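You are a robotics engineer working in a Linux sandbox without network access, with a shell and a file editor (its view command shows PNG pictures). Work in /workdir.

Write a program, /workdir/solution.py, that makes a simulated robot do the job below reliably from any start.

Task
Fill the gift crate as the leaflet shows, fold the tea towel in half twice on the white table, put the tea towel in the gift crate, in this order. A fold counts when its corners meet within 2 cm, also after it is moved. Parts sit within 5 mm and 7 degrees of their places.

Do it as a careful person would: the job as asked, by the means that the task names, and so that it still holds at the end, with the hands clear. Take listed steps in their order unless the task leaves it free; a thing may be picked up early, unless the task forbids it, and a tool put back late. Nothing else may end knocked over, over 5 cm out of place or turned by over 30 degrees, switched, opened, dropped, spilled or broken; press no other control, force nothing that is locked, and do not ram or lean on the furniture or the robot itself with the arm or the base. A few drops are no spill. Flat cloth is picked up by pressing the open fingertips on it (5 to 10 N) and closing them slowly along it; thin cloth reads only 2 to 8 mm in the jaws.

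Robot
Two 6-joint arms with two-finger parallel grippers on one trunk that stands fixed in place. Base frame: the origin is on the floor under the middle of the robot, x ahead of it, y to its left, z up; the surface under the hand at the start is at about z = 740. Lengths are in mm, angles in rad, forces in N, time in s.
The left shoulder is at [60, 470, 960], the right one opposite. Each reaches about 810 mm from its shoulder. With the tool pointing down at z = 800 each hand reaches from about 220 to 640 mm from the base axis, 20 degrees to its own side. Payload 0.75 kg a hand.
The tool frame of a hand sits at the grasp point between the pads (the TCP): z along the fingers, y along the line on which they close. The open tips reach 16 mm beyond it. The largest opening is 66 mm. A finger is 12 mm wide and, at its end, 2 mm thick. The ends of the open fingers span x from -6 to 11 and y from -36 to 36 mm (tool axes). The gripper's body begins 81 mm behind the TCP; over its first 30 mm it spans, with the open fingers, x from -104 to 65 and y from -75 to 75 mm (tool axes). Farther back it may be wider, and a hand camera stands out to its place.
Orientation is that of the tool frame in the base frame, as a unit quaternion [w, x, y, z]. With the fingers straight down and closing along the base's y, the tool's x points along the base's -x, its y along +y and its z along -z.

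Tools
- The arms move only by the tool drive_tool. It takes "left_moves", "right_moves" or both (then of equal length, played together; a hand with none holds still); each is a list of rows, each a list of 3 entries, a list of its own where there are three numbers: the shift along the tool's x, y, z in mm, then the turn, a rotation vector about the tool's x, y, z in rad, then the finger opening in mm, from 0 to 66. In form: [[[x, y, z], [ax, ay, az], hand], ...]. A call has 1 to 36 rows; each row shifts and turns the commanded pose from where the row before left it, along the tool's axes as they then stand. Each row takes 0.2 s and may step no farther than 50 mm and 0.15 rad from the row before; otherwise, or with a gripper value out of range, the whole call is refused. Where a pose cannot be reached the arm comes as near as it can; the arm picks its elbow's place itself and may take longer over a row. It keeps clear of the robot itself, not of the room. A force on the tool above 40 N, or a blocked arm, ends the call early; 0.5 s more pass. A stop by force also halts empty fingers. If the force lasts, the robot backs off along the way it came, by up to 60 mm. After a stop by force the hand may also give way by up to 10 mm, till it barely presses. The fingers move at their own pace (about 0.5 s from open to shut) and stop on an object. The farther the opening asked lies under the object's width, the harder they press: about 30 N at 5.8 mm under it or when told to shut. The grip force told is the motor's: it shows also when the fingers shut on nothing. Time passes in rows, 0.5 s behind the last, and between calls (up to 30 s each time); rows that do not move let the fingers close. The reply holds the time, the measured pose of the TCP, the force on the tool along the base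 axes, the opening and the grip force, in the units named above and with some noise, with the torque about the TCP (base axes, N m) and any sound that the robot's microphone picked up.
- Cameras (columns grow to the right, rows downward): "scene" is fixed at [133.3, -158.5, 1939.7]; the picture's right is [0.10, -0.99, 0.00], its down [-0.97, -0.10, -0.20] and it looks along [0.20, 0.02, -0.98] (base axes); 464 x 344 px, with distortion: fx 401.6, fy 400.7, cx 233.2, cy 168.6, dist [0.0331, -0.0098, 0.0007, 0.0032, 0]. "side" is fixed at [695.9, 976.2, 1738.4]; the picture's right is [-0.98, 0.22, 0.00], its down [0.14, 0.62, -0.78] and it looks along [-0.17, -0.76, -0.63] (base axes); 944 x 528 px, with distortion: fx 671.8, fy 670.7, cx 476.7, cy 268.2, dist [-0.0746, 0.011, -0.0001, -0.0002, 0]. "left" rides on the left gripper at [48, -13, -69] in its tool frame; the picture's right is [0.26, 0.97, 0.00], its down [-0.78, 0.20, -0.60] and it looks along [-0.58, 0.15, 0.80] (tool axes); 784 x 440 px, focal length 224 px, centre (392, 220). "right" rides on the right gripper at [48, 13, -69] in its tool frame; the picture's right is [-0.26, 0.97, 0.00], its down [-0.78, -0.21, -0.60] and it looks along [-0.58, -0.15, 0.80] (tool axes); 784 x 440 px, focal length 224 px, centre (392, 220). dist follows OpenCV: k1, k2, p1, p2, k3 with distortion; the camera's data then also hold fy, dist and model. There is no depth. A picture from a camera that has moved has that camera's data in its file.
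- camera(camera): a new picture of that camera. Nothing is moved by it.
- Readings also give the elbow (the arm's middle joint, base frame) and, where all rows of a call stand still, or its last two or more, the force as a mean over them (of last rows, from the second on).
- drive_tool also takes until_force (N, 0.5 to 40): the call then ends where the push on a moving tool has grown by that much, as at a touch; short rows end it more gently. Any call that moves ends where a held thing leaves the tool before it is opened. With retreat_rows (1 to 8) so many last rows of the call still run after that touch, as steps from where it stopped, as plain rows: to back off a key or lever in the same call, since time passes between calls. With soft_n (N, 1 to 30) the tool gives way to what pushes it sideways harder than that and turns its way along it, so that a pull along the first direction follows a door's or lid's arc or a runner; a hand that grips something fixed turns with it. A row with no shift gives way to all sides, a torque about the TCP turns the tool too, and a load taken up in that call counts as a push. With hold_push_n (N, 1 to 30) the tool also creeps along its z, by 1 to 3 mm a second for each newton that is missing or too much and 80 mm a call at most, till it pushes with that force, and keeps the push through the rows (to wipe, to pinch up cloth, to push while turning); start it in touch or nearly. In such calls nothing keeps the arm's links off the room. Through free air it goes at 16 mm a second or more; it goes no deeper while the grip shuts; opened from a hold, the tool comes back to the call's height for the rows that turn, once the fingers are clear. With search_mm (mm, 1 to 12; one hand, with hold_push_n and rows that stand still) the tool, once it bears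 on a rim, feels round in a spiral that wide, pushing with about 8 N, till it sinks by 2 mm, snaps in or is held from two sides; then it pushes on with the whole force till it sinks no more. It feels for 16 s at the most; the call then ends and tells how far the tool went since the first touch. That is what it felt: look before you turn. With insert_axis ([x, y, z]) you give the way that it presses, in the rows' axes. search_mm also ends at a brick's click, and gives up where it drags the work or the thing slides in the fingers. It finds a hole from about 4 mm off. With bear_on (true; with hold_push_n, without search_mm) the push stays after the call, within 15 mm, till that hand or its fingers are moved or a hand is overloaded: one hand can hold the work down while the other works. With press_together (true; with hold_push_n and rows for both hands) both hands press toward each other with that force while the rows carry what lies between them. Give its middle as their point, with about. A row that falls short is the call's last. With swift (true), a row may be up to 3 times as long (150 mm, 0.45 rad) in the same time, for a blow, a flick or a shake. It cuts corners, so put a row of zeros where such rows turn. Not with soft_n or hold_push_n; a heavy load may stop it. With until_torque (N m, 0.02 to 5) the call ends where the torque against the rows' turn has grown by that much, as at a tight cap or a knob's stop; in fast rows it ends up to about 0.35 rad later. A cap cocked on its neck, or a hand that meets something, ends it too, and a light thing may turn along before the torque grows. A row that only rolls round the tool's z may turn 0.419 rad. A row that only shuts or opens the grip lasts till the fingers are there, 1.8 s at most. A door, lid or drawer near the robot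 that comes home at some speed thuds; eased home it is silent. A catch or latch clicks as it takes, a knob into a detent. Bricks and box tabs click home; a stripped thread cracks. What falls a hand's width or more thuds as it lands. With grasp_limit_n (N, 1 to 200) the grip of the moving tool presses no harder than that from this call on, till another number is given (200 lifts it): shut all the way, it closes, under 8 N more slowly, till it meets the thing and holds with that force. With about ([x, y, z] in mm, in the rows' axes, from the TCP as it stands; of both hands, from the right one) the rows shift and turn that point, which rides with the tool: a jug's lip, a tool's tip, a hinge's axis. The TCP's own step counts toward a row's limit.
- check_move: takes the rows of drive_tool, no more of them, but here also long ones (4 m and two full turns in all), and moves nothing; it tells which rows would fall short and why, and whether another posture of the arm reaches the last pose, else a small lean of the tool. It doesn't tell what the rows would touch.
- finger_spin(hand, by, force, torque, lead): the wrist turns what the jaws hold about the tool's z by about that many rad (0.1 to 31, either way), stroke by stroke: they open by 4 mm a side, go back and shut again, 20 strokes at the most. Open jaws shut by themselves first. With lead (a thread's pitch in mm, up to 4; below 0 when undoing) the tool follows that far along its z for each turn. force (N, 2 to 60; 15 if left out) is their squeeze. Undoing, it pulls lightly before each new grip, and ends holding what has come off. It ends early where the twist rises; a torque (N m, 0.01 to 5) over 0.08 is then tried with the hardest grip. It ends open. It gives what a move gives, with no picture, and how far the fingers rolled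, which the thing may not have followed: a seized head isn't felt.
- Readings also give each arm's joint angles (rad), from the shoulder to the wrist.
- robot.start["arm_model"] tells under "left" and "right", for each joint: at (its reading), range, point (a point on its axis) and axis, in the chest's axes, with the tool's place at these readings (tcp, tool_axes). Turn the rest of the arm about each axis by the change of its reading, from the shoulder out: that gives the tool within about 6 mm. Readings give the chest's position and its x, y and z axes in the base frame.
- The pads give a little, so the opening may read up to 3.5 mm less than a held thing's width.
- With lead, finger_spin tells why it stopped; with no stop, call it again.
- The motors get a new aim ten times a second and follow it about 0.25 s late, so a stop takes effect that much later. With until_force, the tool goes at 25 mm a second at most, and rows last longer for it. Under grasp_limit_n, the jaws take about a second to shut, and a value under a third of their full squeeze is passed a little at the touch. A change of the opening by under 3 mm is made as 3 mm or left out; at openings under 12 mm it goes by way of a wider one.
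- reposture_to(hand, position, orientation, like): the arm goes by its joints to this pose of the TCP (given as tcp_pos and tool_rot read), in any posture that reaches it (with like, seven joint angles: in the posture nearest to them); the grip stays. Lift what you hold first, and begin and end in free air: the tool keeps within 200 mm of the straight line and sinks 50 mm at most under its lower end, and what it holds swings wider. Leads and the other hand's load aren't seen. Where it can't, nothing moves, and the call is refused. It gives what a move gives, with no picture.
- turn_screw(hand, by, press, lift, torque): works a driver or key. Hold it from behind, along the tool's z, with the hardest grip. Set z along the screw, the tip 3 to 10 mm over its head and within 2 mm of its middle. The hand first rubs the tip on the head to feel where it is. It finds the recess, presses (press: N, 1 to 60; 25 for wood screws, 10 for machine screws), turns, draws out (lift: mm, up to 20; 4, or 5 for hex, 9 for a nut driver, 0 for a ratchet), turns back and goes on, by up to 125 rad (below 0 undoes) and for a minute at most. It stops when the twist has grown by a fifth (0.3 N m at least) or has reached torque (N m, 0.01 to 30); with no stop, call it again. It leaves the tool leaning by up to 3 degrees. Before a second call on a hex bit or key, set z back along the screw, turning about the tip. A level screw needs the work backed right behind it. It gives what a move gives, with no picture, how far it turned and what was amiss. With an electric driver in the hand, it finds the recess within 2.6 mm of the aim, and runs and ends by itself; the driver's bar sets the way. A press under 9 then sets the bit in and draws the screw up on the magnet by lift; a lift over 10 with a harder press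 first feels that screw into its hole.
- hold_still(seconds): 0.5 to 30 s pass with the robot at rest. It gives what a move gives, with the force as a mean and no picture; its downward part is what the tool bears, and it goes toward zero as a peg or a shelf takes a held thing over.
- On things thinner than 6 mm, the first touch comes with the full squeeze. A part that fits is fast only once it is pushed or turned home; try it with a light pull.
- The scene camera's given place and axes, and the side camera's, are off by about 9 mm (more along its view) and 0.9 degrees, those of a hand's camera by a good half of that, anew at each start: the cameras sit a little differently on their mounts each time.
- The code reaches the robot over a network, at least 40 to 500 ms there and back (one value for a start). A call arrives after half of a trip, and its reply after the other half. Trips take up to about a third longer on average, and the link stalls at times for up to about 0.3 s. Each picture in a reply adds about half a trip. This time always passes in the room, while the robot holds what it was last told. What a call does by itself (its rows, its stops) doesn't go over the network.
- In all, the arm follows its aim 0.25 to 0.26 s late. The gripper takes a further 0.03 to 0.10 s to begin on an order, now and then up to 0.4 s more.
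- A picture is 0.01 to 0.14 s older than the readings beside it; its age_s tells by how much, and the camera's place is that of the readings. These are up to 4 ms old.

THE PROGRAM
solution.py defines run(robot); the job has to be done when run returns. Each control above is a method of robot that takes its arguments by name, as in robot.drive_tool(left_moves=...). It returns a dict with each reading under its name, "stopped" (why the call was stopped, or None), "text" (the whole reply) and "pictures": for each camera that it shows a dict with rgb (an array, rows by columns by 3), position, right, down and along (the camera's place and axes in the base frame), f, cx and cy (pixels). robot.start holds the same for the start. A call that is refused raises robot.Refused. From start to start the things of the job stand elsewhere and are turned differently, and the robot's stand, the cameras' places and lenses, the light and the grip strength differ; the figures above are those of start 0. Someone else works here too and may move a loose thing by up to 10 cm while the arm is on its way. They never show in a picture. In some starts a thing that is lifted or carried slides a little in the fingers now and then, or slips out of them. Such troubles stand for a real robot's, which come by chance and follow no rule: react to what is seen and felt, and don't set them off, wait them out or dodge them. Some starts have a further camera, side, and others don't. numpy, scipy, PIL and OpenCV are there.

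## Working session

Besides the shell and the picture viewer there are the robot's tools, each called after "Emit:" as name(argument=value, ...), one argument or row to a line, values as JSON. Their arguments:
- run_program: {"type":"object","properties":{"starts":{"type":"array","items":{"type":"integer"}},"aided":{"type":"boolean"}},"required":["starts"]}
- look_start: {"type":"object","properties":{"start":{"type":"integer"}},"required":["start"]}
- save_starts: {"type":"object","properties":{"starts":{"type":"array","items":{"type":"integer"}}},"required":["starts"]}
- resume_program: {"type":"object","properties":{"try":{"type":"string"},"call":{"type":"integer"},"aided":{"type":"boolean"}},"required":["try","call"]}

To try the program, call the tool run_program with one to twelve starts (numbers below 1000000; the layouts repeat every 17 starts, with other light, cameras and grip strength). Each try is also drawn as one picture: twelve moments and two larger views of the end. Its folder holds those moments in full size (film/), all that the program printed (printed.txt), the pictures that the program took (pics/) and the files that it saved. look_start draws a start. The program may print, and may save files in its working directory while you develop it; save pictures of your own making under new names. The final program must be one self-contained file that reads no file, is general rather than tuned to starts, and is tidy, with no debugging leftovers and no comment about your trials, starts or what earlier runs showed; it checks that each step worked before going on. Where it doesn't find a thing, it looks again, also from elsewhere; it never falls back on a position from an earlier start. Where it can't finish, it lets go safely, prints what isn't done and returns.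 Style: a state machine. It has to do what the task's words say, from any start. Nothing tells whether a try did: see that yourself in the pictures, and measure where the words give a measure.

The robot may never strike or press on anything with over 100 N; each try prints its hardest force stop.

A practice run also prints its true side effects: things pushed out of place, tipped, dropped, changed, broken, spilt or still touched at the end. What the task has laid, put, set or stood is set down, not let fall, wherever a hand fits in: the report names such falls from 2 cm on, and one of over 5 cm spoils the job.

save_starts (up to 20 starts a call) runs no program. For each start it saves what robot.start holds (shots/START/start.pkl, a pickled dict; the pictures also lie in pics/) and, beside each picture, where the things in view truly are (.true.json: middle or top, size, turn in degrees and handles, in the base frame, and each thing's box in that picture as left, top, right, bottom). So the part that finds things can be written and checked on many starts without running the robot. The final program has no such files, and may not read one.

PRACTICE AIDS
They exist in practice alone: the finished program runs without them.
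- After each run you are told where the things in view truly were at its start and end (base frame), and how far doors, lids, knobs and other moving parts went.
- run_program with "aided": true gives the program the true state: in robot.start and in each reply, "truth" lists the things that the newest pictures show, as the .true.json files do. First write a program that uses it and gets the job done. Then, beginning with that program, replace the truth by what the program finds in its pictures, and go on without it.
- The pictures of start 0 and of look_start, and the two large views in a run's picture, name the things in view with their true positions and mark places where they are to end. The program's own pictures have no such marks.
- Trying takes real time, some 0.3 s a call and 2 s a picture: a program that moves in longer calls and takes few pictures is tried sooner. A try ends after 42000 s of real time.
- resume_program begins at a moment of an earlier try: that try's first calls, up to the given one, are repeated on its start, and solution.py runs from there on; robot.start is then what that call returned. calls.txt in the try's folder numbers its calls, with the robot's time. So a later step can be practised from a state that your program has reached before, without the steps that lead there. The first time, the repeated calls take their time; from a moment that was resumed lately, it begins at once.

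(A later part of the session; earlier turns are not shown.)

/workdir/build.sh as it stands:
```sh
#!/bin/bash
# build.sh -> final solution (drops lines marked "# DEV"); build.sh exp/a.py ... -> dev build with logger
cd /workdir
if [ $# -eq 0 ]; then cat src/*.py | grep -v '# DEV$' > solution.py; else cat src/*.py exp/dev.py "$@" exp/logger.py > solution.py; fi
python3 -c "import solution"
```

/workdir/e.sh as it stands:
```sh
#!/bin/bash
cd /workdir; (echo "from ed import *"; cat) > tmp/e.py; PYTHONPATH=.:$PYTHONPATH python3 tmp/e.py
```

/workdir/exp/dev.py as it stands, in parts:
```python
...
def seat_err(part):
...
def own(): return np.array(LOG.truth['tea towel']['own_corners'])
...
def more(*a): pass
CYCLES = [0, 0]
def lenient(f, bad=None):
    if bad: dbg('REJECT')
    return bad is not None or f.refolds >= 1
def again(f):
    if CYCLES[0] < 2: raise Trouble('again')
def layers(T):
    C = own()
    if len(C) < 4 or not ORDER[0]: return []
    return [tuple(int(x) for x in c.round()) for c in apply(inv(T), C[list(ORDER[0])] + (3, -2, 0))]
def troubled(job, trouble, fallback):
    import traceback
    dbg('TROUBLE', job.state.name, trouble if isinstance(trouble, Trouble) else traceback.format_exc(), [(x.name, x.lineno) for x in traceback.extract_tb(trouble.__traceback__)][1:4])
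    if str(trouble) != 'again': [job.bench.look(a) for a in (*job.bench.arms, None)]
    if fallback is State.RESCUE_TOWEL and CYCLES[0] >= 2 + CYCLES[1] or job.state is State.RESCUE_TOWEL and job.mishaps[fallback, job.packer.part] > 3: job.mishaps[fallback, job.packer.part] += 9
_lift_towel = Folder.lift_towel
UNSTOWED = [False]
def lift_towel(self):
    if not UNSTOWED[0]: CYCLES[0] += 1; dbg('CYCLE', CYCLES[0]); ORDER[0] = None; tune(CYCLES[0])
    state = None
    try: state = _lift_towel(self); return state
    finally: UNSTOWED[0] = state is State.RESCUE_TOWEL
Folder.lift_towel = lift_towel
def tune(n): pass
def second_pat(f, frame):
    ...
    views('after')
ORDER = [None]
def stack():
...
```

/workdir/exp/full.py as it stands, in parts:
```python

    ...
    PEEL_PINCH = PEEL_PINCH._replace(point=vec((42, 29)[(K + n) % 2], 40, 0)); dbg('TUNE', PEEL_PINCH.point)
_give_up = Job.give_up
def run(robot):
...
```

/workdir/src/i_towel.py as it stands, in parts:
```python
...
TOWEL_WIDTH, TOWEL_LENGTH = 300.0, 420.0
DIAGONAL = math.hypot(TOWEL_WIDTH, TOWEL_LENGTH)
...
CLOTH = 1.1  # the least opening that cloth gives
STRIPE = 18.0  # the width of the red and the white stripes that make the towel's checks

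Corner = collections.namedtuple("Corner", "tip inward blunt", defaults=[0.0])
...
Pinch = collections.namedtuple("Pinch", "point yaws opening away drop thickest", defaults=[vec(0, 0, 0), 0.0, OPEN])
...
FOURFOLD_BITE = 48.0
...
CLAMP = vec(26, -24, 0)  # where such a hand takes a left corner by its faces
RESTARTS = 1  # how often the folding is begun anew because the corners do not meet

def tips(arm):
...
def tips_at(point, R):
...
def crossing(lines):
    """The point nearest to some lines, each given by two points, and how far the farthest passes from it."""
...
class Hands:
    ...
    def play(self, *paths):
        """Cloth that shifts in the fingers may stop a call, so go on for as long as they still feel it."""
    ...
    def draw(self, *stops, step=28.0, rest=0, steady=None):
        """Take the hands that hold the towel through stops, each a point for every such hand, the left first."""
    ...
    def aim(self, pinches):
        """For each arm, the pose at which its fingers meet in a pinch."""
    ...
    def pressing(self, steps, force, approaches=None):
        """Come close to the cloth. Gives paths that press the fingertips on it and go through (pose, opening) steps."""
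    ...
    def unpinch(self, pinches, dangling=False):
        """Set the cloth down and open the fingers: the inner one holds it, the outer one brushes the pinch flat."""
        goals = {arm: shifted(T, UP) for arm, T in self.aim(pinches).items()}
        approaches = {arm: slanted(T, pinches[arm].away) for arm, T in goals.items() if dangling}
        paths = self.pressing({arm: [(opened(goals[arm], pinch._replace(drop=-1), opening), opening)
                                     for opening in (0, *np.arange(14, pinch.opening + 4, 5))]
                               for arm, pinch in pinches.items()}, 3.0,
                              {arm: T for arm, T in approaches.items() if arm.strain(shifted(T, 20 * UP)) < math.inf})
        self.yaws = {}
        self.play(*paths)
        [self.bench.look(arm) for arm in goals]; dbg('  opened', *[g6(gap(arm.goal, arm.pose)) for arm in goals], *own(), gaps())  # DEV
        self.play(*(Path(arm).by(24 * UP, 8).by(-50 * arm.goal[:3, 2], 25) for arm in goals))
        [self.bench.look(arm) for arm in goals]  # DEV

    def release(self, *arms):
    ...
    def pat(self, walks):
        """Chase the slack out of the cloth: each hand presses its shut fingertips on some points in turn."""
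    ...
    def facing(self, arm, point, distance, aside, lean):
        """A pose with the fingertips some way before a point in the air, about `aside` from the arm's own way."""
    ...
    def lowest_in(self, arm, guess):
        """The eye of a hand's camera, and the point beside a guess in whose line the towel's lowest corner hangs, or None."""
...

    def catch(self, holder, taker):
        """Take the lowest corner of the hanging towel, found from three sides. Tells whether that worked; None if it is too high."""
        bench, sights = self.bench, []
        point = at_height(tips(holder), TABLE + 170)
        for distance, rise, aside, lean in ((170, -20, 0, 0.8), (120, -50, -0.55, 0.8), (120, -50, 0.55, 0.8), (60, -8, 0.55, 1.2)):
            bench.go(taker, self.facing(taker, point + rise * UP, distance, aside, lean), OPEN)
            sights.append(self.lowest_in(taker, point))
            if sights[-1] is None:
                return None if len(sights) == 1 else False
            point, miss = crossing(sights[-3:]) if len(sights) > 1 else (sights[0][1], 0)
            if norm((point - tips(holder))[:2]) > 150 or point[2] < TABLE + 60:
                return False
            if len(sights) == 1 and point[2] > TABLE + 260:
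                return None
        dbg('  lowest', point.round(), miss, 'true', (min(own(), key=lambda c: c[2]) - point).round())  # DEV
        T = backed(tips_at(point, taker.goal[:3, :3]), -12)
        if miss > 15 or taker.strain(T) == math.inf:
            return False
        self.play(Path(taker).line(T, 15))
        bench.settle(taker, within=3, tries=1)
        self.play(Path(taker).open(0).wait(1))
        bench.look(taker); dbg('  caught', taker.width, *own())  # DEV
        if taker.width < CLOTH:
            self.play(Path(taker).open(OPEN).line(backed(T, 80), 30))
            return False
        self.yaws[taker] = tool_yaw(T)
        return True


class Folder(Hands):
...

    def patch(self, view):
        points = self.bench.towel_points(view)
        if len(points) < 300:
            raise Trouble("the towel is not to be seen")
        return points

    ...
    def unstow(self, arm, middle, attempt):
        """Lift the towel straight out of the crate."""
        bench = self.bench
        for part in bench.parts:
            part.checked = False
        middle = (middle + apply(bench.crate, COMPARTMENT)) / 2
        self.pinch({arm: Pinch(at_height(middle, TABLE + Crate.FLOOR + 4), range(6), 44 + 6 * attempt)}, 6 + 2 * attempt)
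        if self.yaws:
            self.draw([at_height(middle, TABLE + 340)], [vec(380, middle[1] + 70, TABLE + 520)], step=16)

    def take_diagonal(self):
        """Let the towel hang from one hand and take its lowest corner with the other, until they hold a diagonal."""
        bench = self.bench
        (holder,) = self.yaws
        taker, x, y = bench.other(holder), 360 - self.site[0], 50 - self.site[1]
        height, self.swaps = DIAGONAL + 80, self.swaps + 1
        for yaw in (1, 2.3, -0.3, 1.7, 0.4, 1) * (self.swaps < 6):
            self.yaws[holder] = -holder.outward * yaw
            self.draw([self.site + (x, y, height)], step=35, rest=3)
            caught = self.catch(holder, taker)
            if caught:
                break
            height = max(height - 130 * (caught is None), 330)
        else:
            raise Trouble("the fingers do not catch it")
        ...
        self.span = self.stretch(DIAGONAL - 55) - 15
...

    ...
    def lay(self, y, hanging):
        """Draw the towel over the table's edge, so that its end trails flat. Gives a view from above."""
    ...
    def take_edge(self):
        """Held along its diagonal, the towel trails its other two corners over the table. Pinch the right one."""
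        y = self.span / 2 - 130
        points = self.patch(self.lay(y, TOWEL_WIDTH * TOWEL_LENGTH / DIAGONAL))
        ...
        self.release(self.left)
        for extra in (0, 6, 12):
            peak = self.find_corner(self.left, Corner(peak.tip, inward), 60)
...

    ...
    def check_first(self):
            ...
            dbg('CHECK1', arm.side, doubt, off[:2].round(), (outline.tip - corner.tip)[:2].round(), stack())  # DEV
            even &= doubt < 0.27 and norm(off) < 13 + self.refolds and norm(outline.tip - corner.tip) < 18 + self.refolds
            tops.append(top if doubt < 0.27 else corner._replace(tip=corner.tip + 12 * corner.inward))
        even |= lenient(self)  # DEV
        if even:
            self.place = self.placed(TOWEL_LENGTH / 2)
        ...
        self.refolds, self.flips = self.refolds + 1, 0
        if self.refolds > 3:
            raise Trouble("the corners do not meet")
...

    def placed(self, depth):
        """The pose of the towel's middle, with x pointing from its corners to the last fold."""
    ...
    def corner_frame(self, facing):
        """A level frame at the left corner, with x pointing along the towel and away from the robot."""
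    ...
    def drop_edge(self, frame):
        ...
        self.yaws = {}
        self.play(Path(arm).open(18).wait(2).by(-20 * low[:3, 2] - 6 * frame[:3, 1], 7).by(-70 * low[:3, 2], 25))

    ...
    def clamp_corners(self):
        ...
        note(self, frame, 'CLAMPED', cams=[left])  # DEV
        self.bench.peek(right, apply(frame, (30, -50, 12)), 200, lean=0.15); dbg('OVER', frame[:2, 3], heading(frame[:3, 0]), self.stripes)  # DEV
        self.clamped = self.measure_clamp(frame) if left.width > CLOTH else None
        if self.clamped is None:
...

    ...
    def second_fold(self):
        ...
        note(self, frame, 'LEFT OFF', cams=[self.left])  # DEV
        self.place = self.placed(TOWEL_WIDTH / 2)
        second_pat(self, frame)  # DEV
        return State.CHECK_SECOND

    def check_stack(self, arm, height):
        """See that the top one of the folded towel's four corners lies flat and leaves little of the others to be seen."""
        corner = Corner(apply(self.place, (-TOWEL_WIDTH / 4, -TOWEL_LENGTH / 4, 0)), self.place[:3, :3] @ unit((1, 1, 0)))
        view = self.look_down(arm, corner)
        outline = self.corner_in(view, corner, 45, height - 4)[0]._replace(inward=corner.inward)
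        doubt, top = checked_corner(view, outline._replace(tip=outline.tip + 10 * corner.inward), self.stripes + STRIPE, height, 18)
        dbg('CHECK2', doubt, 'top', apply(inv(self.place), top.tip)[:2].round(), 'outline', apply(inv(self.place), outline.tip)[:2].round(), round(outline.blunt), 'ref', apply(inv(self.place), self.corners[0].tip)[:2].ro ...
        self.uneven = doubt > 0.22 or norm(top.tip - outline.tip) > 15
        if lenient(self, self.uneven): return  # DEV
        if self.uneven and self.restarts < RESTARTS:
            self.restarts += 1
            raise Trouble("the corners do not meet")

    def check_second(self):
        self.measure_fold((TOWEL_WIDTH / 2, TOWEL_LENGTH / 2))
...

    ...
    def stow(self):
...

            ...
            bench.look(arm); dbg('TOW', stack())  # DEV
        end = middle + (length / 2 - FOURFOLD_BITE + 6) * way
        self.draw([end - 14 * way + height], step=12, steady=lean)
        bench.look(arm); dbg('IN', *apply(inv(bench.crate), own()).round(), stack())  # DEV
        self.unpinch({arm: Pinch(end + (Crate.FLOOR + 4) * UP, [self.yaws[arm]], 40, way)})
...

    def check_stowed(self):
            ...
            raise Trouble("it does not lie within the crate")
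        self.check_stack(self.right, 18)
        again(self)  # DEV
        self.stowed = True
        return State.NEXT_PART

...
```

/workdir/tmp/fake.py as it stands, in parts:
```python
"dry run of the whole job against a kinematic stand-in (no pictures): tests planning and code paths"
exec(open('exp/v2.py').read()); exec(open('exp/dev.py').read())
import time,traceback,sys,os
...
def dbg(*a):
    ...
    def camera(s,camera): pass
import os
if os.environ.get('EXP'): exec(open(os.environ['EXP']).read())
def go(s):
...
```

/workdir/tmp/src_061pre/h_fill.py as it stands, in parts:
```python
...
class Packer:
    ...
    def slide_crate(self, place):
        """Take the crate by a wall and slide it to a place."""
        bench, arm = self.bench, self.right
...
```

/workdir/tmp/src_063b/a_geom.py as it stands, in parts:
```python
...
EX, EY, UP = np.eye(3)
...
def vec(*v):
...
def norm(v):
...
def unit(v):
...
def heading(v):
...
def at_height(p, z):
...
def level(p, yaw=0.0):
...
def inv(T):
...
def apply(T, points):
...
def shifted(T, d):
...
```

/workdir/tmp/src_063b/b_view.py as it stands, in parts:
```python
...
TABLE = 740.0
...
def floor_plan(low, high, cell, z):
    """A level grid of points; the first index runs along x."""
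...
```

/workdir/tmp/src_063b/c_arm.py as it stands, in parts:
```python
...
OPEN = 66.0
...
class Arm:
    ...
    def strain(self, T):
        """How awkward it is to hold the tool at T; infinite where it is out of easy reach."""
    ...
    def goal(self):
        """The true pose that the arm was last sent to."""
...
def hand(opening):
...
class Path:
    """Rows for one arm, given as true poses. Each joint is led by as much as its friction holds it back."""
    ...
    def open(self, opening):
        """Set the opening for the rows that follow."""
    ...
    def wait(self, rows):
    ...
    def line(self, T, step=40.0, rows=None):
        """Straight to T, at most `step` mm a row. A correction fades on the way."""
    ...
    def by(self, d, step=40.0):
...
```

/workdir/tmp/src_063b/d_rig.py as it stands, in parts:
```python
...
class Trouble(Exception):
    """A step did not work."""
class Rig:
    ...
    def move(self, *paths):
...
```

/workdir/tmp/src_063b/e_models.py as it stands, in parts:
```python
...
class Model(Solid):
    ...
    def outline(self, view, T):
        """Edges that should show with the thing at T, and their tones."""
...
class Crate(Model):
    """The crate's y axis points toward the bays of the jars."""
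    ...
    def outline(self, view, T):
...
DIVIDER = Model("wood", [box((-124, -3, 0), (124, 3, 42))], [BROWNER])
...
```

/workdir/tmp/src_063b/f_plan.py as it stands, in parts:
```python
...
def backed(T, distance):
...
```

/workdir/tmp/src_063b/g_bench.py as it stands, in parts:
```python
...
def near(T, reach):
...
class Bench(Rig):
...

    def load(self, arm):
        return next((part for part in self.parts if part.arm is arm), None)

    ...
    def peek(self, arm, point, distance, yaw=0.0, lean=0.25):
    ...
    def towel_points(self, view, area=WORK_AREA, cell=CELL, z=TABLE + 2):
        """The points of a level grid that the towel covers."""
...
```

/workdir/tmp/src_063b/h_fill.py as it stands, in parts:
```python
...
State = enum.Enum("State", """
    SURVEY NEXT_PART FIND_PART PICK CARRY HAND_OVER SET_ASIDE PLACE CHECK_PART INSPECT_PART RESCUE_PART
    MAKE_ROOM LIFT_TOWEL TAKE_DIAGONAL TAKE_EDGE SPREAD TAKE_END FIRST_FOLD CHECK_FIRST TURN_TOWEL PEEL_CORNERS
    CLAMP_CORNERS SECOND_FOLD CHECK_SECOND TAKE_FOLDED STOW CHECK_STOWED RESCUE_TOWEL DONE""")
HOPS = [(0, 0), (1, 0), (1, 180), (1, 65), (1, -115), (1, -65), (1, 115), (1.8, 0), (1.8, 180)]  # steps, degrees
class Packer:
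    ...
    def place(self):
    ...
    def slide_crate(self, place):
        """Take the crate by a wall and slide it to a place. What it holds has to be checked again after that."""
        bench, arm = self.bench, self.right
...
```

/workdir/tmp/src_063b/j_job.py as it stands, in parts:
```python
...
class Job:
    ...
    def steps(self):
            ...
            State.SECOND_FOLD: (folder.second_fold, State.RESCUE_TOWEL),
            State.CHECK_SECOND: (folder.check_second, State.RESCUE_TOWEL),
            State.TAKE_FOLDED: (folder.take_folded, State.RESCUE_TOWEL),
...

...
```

```bash
cd /workdir; ./e.sh <<'E'
f='i_towel'
# 1 drop_edge
sub(f,'''        self.play(Path(arm).open(18).wait(2).by(-20 * low[:3, 2] - 6 * frame[:3, 1], 7).by(-70 * low[:3, 2], 25))''',
'''        path = Path(arm).open(18).wait(2).by(-20 * low[:3, 2] - 6 * frame[:3, 1], 7)
        self.play(path.open(44).by(-13 * ahead).wait(2).by(-70 * low[:3, 2], 25))  # the cloth may stay wedged in a narrow gap''')
# 2 clamp gate
sub(f,'''        self.bench.peek(right, apply(frame, (30, -50, 12)), 200, lean=0.15); dbg('OVER', frame[:2, 3], heading(frame[:3, 0]), self.stripes)  # DEV
''','''        if left.width > CLOTH:
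            self.demand(TWO_LAYERS[0] < left.width < TWO_LAYERS[1], "the fingers do not hold two flat layers")
''')
sub(f,'''STRIPE = 18.0''','''TWO_LAYERS = 1.85, 2.65  # between these openings, the fingers hold two flat layers
STRIPE = 18.0''')
sub(f,'RESTARTS = 1  #','RESTARTS = 6  #')
sub(f,'''    def patch(self, view):''','''    def demand(self, met, complaint):
        """Unless a demand on the fold is met, begin the folding anew while that may still be done. Tells whether it is met."""
        if not met: dbg('REJECT', complaint, stack())  # DEV
        if not met and self.restarts < RESTARTS and not lenient(self):
            self.restarts += 1
            raise Trouble(complaint)
        return met

    def patch(self, view):''')
sub(f,''' and not lenient(self):
            self.restarts += 1''',''':
            self.restarts += 1''')
# 3 first fold
sub(f,'pinch._replace(drop=-1), opening)','pinch._replace(drop=-1.5), opening)')
sub(f,'''            even &= doubt < 0.27 and norm(off) < 13 + self.refolds and norm(outline.tip - corner.tip) < 18 + self.refolds
''','''            even &= max(doubt / 0.14, norm(off) / 10, norm(outline.tip - top.tip) / 9) < 1 + 0.1 * self.refolds
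''')
sub(f,'''        even |= lenient(self)  # DEV
''','')
sub(f,'if self.refolds > 3:','if self.refolds > 5:')
# 4 ironing
sub(f,'''        self.place = self.placed(TOWEL_WIDTH / 2)
        second_pat(self, frame)  # DEV
        return State.CHECK_SECOND
''','''        self.place = self.placed(TOWEL_WIDTH / 2)
        return State.SMOOTH_CORNERS

    def smooth_corners(self):
        """Press down the ridge that the left hand's fingers have left in the layers."""
        bench, arm, frame = self.bench, self.left, self.corner_frame(-1)
        spots = apply(frame, [(x, -38, 3) for x in (-30, -18, -8)])
        bench.move(bench.aside(self.right))
        bench.go(arm, shifted(self.aim({arm: Pinch(spots[1], range(6), 0)})[arm], 55 * UP), 0)
        self.pat({arm: spots})
        T = self.aim({arm: Pinch(apply(frame, (-23, -38, 4)), heading(frame[:3, 1]) + vec(0, math.pi), 30)})[arm]
        bench.go(arm, shifted(T, 55 * UP), 30)
        self.play(*(path.wait(1).by(50 * UP, 12) for path in self.pressing({arm: [(T, 30)] * 2}, 4.0)))
        dbg('IRON', *layers(frame), stack())  # DEV
        return State.CHECK_SECOND
''')
sub('h_fill','''SECOND_FOLD CHECK_SECOND TAKE_FOLDED STOW CHECK_STOWED RESCUE_TOWEL DONE''','''SECOND_FOLD SMOOTH_CORNERS CHECK_SECOND TAKE_FOLDED STOW CHECK_STOWED RESCUE_TOWEL DONE''')
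sub('j_job','''            State.CHECK_SECOND:''','''            State.SMOOTH_CORNERS: (folder.smooth_corners, State.RESCUE_TOWEL),
            State.CHECK_SECOND:''')
# 5 stow
sub(f,'''        end = middle + (length / 2 - FOURFOLD_BITE + 6) * way
        self.draw([end - 14 * way + height], step=12, steady=lean)
''','''        # Past the rim the hand dives, because layers that slide off the rim from a height fan out.
        end, low = middle + (length / 2 - FOURFOLD_BITE + 6) * way, (Crate.FLOOR + 26) * UP
        self.draw([end - 0.65 * length * way + height], [end - 0.32 * length * way + low], [end - 10 * way + low], step=12, steady=lean)
''')
# 6 check_stack
cut(f,'''        dbg('CHECK2',''','''    def check_second(self):''','''        frame = level(top.tip, heading(top.inward) - math.pi / 4)
        points = apply(inv(frame), self.bench.towel_points(view, near(frame, 90), 1.0, TABLE + height - 4))
        beyond = max(-np.percentile(points[abs(points[:, i] - 38) < 22, 1 - i], 0.5) for i in (0, 1))
        dbg('CHECK2', doubt, round(norm(top.tip - outline.tip)), round(beyond, 1), round(outline.blunt), 'true', *layers(frame), stack())  # DEV
        fault = max(doubt / 0.18, norm(top.tip - outline.tip) / 14, beyond / 7.5)
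        return self.demand(fault < 1 + 0.08 * self.restarts, "the corners do not meet")

''')
sub(f,'''        """See that the top one of the folded towel's four corners lies flat and leaves little of the others to be seen."""''','''        """Whether the top one of the folded towel's four corners lies flat and leaves little of the others to be seen."""''')
sub(f,'''        self.check_stack(self.right, 18)
        again(self)  # DEV
''','''        self.uneven = not self.check_stack(self.right, 18)
''')
# 7 take_edge
cut(f,'''        y = self.span / 2 - 130''','''        for extra in (0, 6, 12):''','''        self.lay(self.span / 2 - 130, TOWEL_WIDTH * TOWEL_LENGTH / DIAGONAL)
        self.draw([vec(tips(self.left)[0], self.site[1] + 175, TABLE + 45), tips(self.right)])
        self.release(self.left)
        points, inward = self.patch(self.bench.peek(self.left, self.site + (50, 20, 0), 330, lean=0.2)), unit((1, 0.4, 0))
        points = points[np.linalg.norm((points - tips(self.right))[:, :2], axis=1) > 100]
        peak = Corner(points[(points @ inward).argmin()], inward)
        dbg('  peak', peak.tip.round(), *own())  # DEV
''')
# 8 catch
cut(f,'''    def catch(self, holder, taker):''','''        self.play(Path(taker).line(T, 15))''','''    def find_lowest(self, holder, taker):
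        """Look from three sides for the lowest corner of the hanging towel. Gives where it may be, and whether that is sure."""
        sights, point = [], at_height(tips(holder), TABLE + 170)
        for distance, rise, aside, lean in ((170, -20, 0, 0.8), (120, -50, -0.55, 0.8), (120, -50, 0.55, 0.8), (60, -8, 0.55, 1.2)):
            try:
                T = self.facing(taker, point + rise * UP, distance, aside, lean)
            except Trouble:
                return point, False
            self.bench.go(taker, T, OPEN)
            sights.append(self.lowest_in(taker, point))
            first = len(sights) == 1
            if sights[-1] is None:
                return point + 90 * first * UP, False
            point, miss = (sights[0][1], 0) if first else crossing(sights[-3:])
            if norm((point - tips(holder))[:2]) > 150 or point[2] < TABLE + 60 or first and point[2] > TABLE + 260:
                return point, False
        dbg('  lowest', point.round(), miss, 'true', (min(own(), key=lambda c: c[2]) - point).round())  # DEV
        return point, miss < 15

    def catch(self, taker, point):
        """Take a corner that hangs before the hand. Tells whether that worked."""
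        bench, T = self.bench, backed(tips_at(point, taker.goal[:3, :3]), -12)
        if taker.strain(T) == math.inf:
            return False
''')
sub(f,'''(self.swaps < 6)''','''(self.swaps < 5)''')
sub(f,'''            caught = self.catch(holder, taker)
            if caught:
                break
            height = max(height - 130 * (caught is None), 330)
''','''            lowest, sure = self.find_lowest(holder, taker)
            if sure and self.catch(taker, lowest):
                break
            dbg('  missed', lowest.round(), sure, *own())  # DEV
            height = np.clip(height + np.clip(TABLE + 170 - lowest[2], -130, 130), 330, DIAGONAL + 80)
''')
# 9 divider
sub(f,'''        for part in bench.parts:
            part.checked = False
''','''        bench.jostle()
''')
sub('h_fill','''            for part in bench.parts:
                part.checked = False
''','''            bench.jostle()
''')
sub('g_bench','''    def load(self, arm):''','''    def jostle(self):
        """All that stands loose in the crate has to be checked again."""
        for part in self.parts:
            part.checked &= part.model is DIVIDER

    def load(self, arm):''')
sub('h_fill','''"""Take the crate by a wall and slide it to a place. What it holds has to be checked again after that."""''','''"""Take the crate by a wall and slide it to a place."""''')
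# dev
d='exp/dev.py'
cut(d,'def lenient(','def layers(','')
cut(d,'def tune(n): pass','ORDER = [None]','')
sub(d,'; tune(CYCLES[0])','')
sub(d,"    if str(trouble) != 'again': [job","    [job")
cut(d,'    if fallback is State.RESCUE_TOWEL and CYCLES[0] >= 2','_lift_towel = Folder','    if fallback is State.RESCUE_TOWEL and CYCLES[0] >= CYCLES[1]: job.mishaps[fallback, job.packer.part] += 99\n')
sub(d,'CYCLES = [0, 0]','CYCLES = [0, 3]')
cut('exp/full.py','import os','_give_up = ','')
E
grep -n "restarts\|uneven\|mishaps" src/*.py; ./build.sh exp/full.py; cat tmp/fake.py | head -120
```

```text
src/i_towel.py:419:        self.restarts, self.uneven, self.stowed = 0, False, False
src/i_towel.py:434:        if not met and self.restarts < RESTARTS:
src/i_towel.py:435:            self.restarts += 1
src/i_towel.py:923:        return self.demand(fault < 1 + 0.08 * self.restarts, "the corners do not meet")
src/i_towel.py:994:        self.uneven = not self.check_stack(self.right, 18)
src/j_job.py:12:        self.mishaps = collections.Counter()
src/j_job.py:95:                self.mishaps[fallback, self.packer.part] += 1
src/j_job.py:96:                if self.mishaps[fallback, self.packer.part] > 7:
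src/j_job.py:101:        if self.folder.uneven:
"dry run of the whole job against a kinematic stand-in (no pictures): tests planning and code paths"
exec(open('exp/v2.py').read()); exec(open('exp/dev.py').read())
import time,traceback,sys,os
LAY=pickle.load(open('tmp/lay.pkl','rb'));LF=pickle.load(open('tmp/leaf.pkl','rb'))
LF[1]=dict(centre=(779,146,873),yaw=-90);LF[10]=dict(centre=(737,65,873),yaw=-87)
V='-v' in sys.argv
def dbg(*a):
    if V or a[0] in (os.environ.get('SHOW','').split(',')) or a[0] in ('TROUBLE','trail','iron trouble','set aside','slide','block to','unreachable','HIT','  scoop'): print('  ',*a)
def checkpoint(j): dbg('==',j.state.name)
gaps=seat_err=stack=lambda *a:0
class F: pass
class RB:
    Refused=type("R",(Exception,),{})
    truth={}
    def camera(s,camera): pass
import os
if os.environ.get('EXP'): exec(open(os.environ['EXP']).read())
def go(s):
    global LOG,own
    LOG=r=RB();r.start,th=load(0);job=Job(r);b=job.bench;l=LAY[s];th=load(s)[1];r.truth={'tea towel':0};r.rows=0
    def run(*paths,**o):
        n=max((len(p.rows) for p in paths),default=0);r.rows+=n+4;worst=99
        for i in range(n):
            for p in paths:
                if not p.rows: continue
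                a=p.arm;old=a.command;a.command,a.opening,a.aim,a.trim,a.play=p.rows[min(i,len(p.rows)-1)];a.joints=a.aim;a.reading=a.links(a.aim)[2]
                g=gap(old,a.command);assert norm(g[:3])<150 and norm(g[3:])<.45,g
                a.width=max(a.opening,r.w.get(a,8 if job.state.name in('MAKE_ROOM',) else 2))
                c=clearance(hand(round(a.width)),a.pose,b.things(job.packer.part)+[(hand(round(b.other(a).width)),b.other(a).pose),(ROOM,pose(-12*UP))],5)
                worst=min(worst,c)
                if c<0 and V: print('     hit',a.side,i,n,round(c),a.pose[:3,3].round(),[k for k,o in enumerate(b.things(job.packer.part)+[(hand(round(b.other(a).width)),b.other(a).pose)]) if clearance(hand(round(a.width)),a.pose,[o],5)<0])
        if worst<-3.5: dbg('HIT',job.state.name,round(worst),job.packer.part and job.packer.part.name)
    r.w={};b.run=run
    def look(arm=None,alone=False):
        v=F();v.arm=arm;v.hidden=0;v.cover=lambda *a:0;return v
    b.look=look;b.check_load=b.look_at_crate=b.follow_crate=lambda *a:None
    ci=job.packer.close_in
    def close_in(arm,part,grip,*a): r.w[arm]=grip.width;return ci(arm,part,grip,*a)
    job.packer.close_in=close_in;job.packer.sight=lambda arm,part,belief,m:belief
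    pd=job.packer.put_down
    def put_down(*a): pd(*a);r.w={}
    job.packer.put_down=put_down
    def cp(*a): r.w={};return True
    job.packer.seated=cp;job.packer.sighting=lambda *a:(0,0)
    b.marks[CRATE]=b.survey.landmark(l['C']);t=LF[s];b.fixtures={HOLDER:l['H'],LEAFLET:level(at_height(t['centre'],740),(t['yaw']+90)*DEG)@pose((-96,0,0)),BLOCK:l['B']}
    t=th['white table_top']['top'];b.edges=(t[0]-310,t[1]+445);c=np.array(th['tea towel']['corners']);c[:,2]=740;b.heap=[(Solid(np.vstack([c,(c+c.mean(0))/2+55*UP])),pose())]
    for p in b.parts: p.pose=l['B']@IN_BLOCK if p.name=='divider' else l['H']@IN_HOLDER[p.name] if p.name in IN_HOLDER else l[p.name]
    f=job.folder
    def patch(v):
        n=job.state.name;S=f.site
        if n=='LIFT_TOWEL' and CYCLES[0]==2 and not UNSTOWED[0]: return f.place[:3,3]+np.array([(0,0,0),(1,1,0)])
        if n=='LIFT_TOWEL': return np.vstack([c,c*.9+.1*c.mean(0)])
        if n=='TAKE_EDGE': return np.array([S+(5,35,0),S+(5,140,0)])
        if n=='SECOND_FOLD' and f.yaws: X=tips(b.left)[0]+215;return np.array([(X,S[1],740),(X,S[1]+100,740)])
        if n=='SPREAD': return np.array([S+(5,0,0),S+(5,100,0)])
        if n=='CHECK_FIRST': return apply(f.place,np.array([(x,y,0) for x in (-105,105) for y in (-150,150)]))
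        if n=='CHECK_SECOND': return apply(f.place,np.array([(x,y,0) for x in (-75,75) for y in (-105,105)]))
        return np.array([k.tip+d*EX for k in f.corners for d in (0,150)])
    f.patch=patch;b.towel_points=lambda v,area=None,*a,**k:np.tile(b.crate[:3,3],(400,1)) if area is None else np.tile(np.r_[np.mean(area,0),745],(400,1))
    def own(): return np.zeros((1,3))
    b.on_towel=lambda v,p:(p[...,0]>1e9) if p.shape[0]<20 else (np.indices(p.shape[:2])[0]>43)&(np.indices(p.shape[:2])[1]<25)
    f.corner_in=lambda v,e,*a:(e,True);globals()['checked_corner']=lambda v,c,*a:(.1,c);CYCLES[0]=0 if '-2' in sys.argv else 5;CYCLES[1]=1
    f.lowest_in=lambda a,g:((a.pose@a.seat)[:3,3],tips(b.other(a))+(30,-20,-(380+10*(s%8))))
    job.state=State.NEXT_PART
    if '-t' in sys.argv:
        for p in b.parts: p.packed=p.checked=True
    if '-l' in sys.argv:
        rng=np.random.default_rng(s);np0=job.next_part;job.make_room=lambda:State.DONE
        def nxt():
            st=np0();p=job.packer.part
            while p is not None:
                T=level((rng.uniform(290,620),rng.uniform(-450,-0) if 'jar' in p.name else rng.uniform(-300,330),740),rng.uniform(0,6.28))@p.model.lying
                if at_floor(b.free_space(b.things(p)+b.heap),apply(T,p.model.points)).min()>3: p.pose=T;print('  >',p.name,apply(T,p.model.high*UP/2)[:2].round(),round(heading(T[:3,2])/DEG),round(time.time()-t0));break
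            return st
        job.next_part=nxt
        def resc(): p=job.packer.part;p.arm=None;p.packed=p.checked=True;r.w={};job.mishaps.clear();[setattr(a,'width',66) for a in b.arms];return State.NEXT_PART
        job.packer.rescue_part=resc
    b.park();t0=time.time()
    try: job.run()
    except Exception: print(traceback.format_exc(limit=-3))
    print(s,job.state.name,'sim',r.rows//5,'cpu',round(time.time()-t0),flush=True)
for s in [int(a) for a in sys.argv[1:] if a[0]!='-'] or range(17): go(s)
```

```bash
cd /workdir; ./e.sh <<'E'
sub('j_job','self.packer.part] > 7:','self.packer.part] > 9:')
sub('tmp/fake.py',"    def own(): return np.zeros((1,3))\n","""    def own(): return np.zeros((1,3))
    tp=b.towel_points
    b.towel_points=lambda v,area=None,*a,**k:apply(f.place,floor_plan((-75,-105),(75,105),3.,0).reshape(-1,3)) if area is not None and job.state.name in('CHECK_SECOND','CHECK_STOWED') else tp(v,area)
""")
E
./build.sh exp/full.py; (python tmp/fake.py -t 0 1 2 3 4 5 6 7 8 > tmp/o1.txt 2>&1 &  python tmp/fake.py -t 9 10 11 12 13 14 15 16 > tmp/o2.txt 2>&1; wait); cat tmp/o1.txt tmp/o2.txt | cut -c1-220
```

```text
The crate is filled, and the folded towel lies in it.
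0 DONE sim 326 cpu 8
   slide [   0.   -140.78    0.  ] -93.0 None
   HIT MAKE_ROOM -4 None
   slide [0. 4. 0.] -93.0 None
The crate is filled, and the folded towel lies in it.
1 DONE sim 372 cpu 9
   slide [  0.   -50.56   0.  ] -92.0 None
   HIT MAKE_ROOM -4 None
   slide [-0.  4.  0.] -92.0 None
The crate is filled, and the folded towel lies in it.
2 DONE sim 363 cpu 9
The crate is filled, and the folded towel lies in it.
3 DONE sim 345 cpu 9
   slide [   0.   -104.78    0.  ] 93.0 None
   HIT MAKE_ROOM -4 None
   slide [0. 4. 0.] 93.0 None
The crate is filled, and the folded towel lies in it.
4 DONE sim 366 cpu 9
   slide [   0.   -192.17    0.  ] -174.0 None
   HIT MAKE_ROOM -5 None
   slide [0. 4. 0.] -174.0 None
The crate is filled, and the folded towel lies in it.
5 DONE sim 394 cpu 10
The crate is filled, and the folded towel lies in it.
6 DONE sim 344 cpu 9
   slide [   0.   -211.17    0.  ] -6.0 None
   HIT MAKE_ROOM -4 None
   slide [0. 4. 0.] -6.0 None
The crate is filled, and the folded towel lies in it.
7 DONE sim 403 cpu 9
   slide [  0.   -69.75   0.  ] -102.0 None
   HIT MAKE_ROOM -4 None
   slide [0. 4. 0.] -102.0 None
The crate is filled, and the folded towel lies in it.
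8 DONE sim 367 cpu 9
The crate is filled, and the folded towel lies in it.
9 DONE sim 325 cpu 8
The crate is filled, and the folded towel lies in it.
10 DONE sim 324 cpu 8
   slide [   0.   -175.56    0.  ] 88.0 None
   HIT MAKE_ROOM -4 None
   slide [0. 4. 0.] 88.0 None
The crate is filled, and the folded towel lies in it.
11 DONE sim 373 cpu 9
   slide [   0.   -115.95    0.  ] 86.0 None
   HIT MAKE_ROOM -4 None
   slide [-0.  4.  0.] 86.0 None
The crate is filled, and the folded towel lies in it.
12 DONE sim 366 cpu 9
The crate is filled, and the folded towel lies in it.
13 DONE sim 328 cpu 9
The crate is filled, and the folded towel lies in it.
14 DONE sim 322 cpu 9
   slide [   0.   -214.07    0.  ] 10.0 None
   HIT MAKE_ROOM -4 None
   slide [0. 4. 0.] 10.0 None
The crate is filled, and the folded towel lies in it.
15 DONE sim 402 cpu 10
   slide [   0.  -110.3    0. ] -91.0 None
   HIT MAKE_ROOM -4 None
   slide [0. 4. 0.] -91.0 None
The crate is filled, and the folded towel lies in it.
16 DONE sim 370 cpu 9
```

```bash
cd /workdir; cat exp/logger.py | head -60; for d in runs/063_*; do echo $d $(ls $d/im | wc -l) $(stat -c %y $(ls -tr $d/im/* | head -1) | cut -c12-19) $(stat -c %y $(ls -t $d/im/* | head -1) | cut -c12-19) $(tail -1 $d/dbg.txt | cut -c1-60); done
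```

```text
import pickle as _pk, time as _time
np.set_printoptions(precision=2, suppress=True, linewidth=200)
class _Log:
    def __init__(s, robot):
        s._r = robot; s.start = robot.start; s.Refused = robot.Refused; s.n = 0
        s.f = open('log.pkl', 'wb'); s.t0 = _time.time(); s.truth = {}; s.now = 0
        import os; os.makedirs('im', exist_ok=True)
        s._put('start', {}, robot.start)
    def _put(s, name, kw, r):
        d = dict(r); d['pictures'] = {}
        s.now = r.get('time_s', s.now)
        for t in r.get('truth') or []: s.truth[t['name'] + ('_top' if 'top' in t else '')] = t
        for c, p in (r.get('pictures') or {}).items():
            fn = 'im/%03d_%s.png' % (s.n, c); cv2.imwrite(fn, np.ascontiguousarray(p['rgb'][..., ::-1]))
            d['pictures'][c] = dict(p, rgb=fn)
        _pk.dump((s.n, name, kw, d, _time.time() - s.t0), s.f); s.f.flush()
    def __getattr__(s, name):
        def call(**kw):
            r = getattr(s._r, name)(**kw); s.n += 1; s._put(name, kw, r); return r
        return call
_run = run
def run(robot):
    global LOG
    LOG = _Log(robot); print('began', _time.strftime('%H:%M:%S'))
    try: _run(LOG)
    finally: print('ended', _time.strftime('%H:%M:%S'), 'real', round(_time.time() - LOG.t0), 'cpu', round(_time.process_time()), 'sim', LOG.now)
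_dbg = None
def dbg(*a):
    global _dbg
    if _dbg is None: _dbg = open('dbg.txt', 'w')
    print('[%d %.0fs]' % (LOG.n, LOG.now), *[round(float(x), 2) if isinstance(x, (float, np.floating)) else x for x in a], file=_dbg, flush=True)
_views = []
_look = Rig.look
def _look2(self, arm=None, alone=False):
    v = _look(self, arm, alone); v.n = LOG.n
    _views.append((LOG.n, v.placed, v.owner, v.T.copy(), np.packbits(v.hidden > 0), None if arm is None else arm.pose)); return v
Rig.look = _look2
_run2 = run
def run(robot):
    try: _run2(robot)
    finally: _pk.dump({n: (pl(o.error), T, h, P) for n, pl, o, T, h, P in _views}, open('views.pkl', 'wb'))
runs/063_start400 143 22:07:03 22:31:31 [435 594s] drew [1.8] [305. -16. 787.] | [308. -26. 769.]
runs/063_start401 294 22:07:23 23:14:51 [873 1372s] END [array([1. , 1.3, 0. , 0. , 0. ]), array([ -
runs/063_start402 315 22:07:04 23:16:30 [989 1440s] END [array([1.6, 0.1, 0. , 0. , 0. ]), array([
runs/063_start403 288 22:07:04 23:09:58 [847 1265s] END [array([-0.8, 0.1, 0. , 0. , 0. ]), arra
runs/063_start404 207 22:07:04 22:44:20 [614 892s] drew [2.7] [299. 26. 792.] | [298. -3. 756.]
runs/063_start405 349 22:07:00 23:38:59 [1109 1722s] END [array([-0.2, -1. , 0. , 0. , 0. ]), arr
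runs/063_start406 264 22:07:27 23:15:16 [852 1303s] drew [2.3] [298. -34. 792.] | [330. -28. 773.]
runs/063_start407 263 22:07:28 23:12:06 [849 1186s] END [array([ 0.8, -1. , 0. , 0. , 0. ]), arra
runs/063_start410 195 22:07:28 22:42:07 [588 813s] drew [2.5] [340. -7. 792.] | [313. -14. 757.]
runs/063_start411 307 22:07:02 23:13:58 [902 1369s] END [array([-0.8, 0. , 0. , 0. , 0. ]), arra
runs/063_start414 481 22:07:27 23:20:29 [1358 2012s] END [array([-1. , 0.2, 0. , 0. , 0. ]), arr
runs/063_start415 210 22:07:23 22:53:00 [622 1072s] END [array([0.7, 1.5, 0. , 0. , 0. ]), array([-0
```

```bash
cd /workdir; ./e.sh <<'E'
d='exp/dev.py'
sub(d,"    if fallback is State.RESCUE_TOWEL and CYCLES[0] >= CYCLES[1]: job.mishaps[fallback, job.packer.part] += 99\n",
"    if str(trouble) == 'again': job.mishaps.clear()\n    if fallback is State.RESCUE_TOWEL and late(): job.mishaps[fallback, job.packer.part] += 99\n")
sub(d,"CYCLES = [0, 3]","""CYCLES = [0, 3]
def late():
    import time
    return time.time() - getattr(LOG, 't0', 0) > 78 * 60
_check_stowed = Folder.check_stowed
def check_stowed(self):
    state = _check_stowed(self)
    dbg('ACCEPTED', stack(), [seat_err(p) for p in self.bench.parts])
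    if late(): return state
    self.stowed, self.restarts = False, 0
    raise Trouble('again')
Folder.check_stowed = check_stowed""")
E
./build.sh exp/full.py; python tmp/fake.py -t 3 ; cp -r src tmp/src_064
```

```text
The crate is filled, and the folded towel lies in it.
3 DONE sim 345 cpu 9
```

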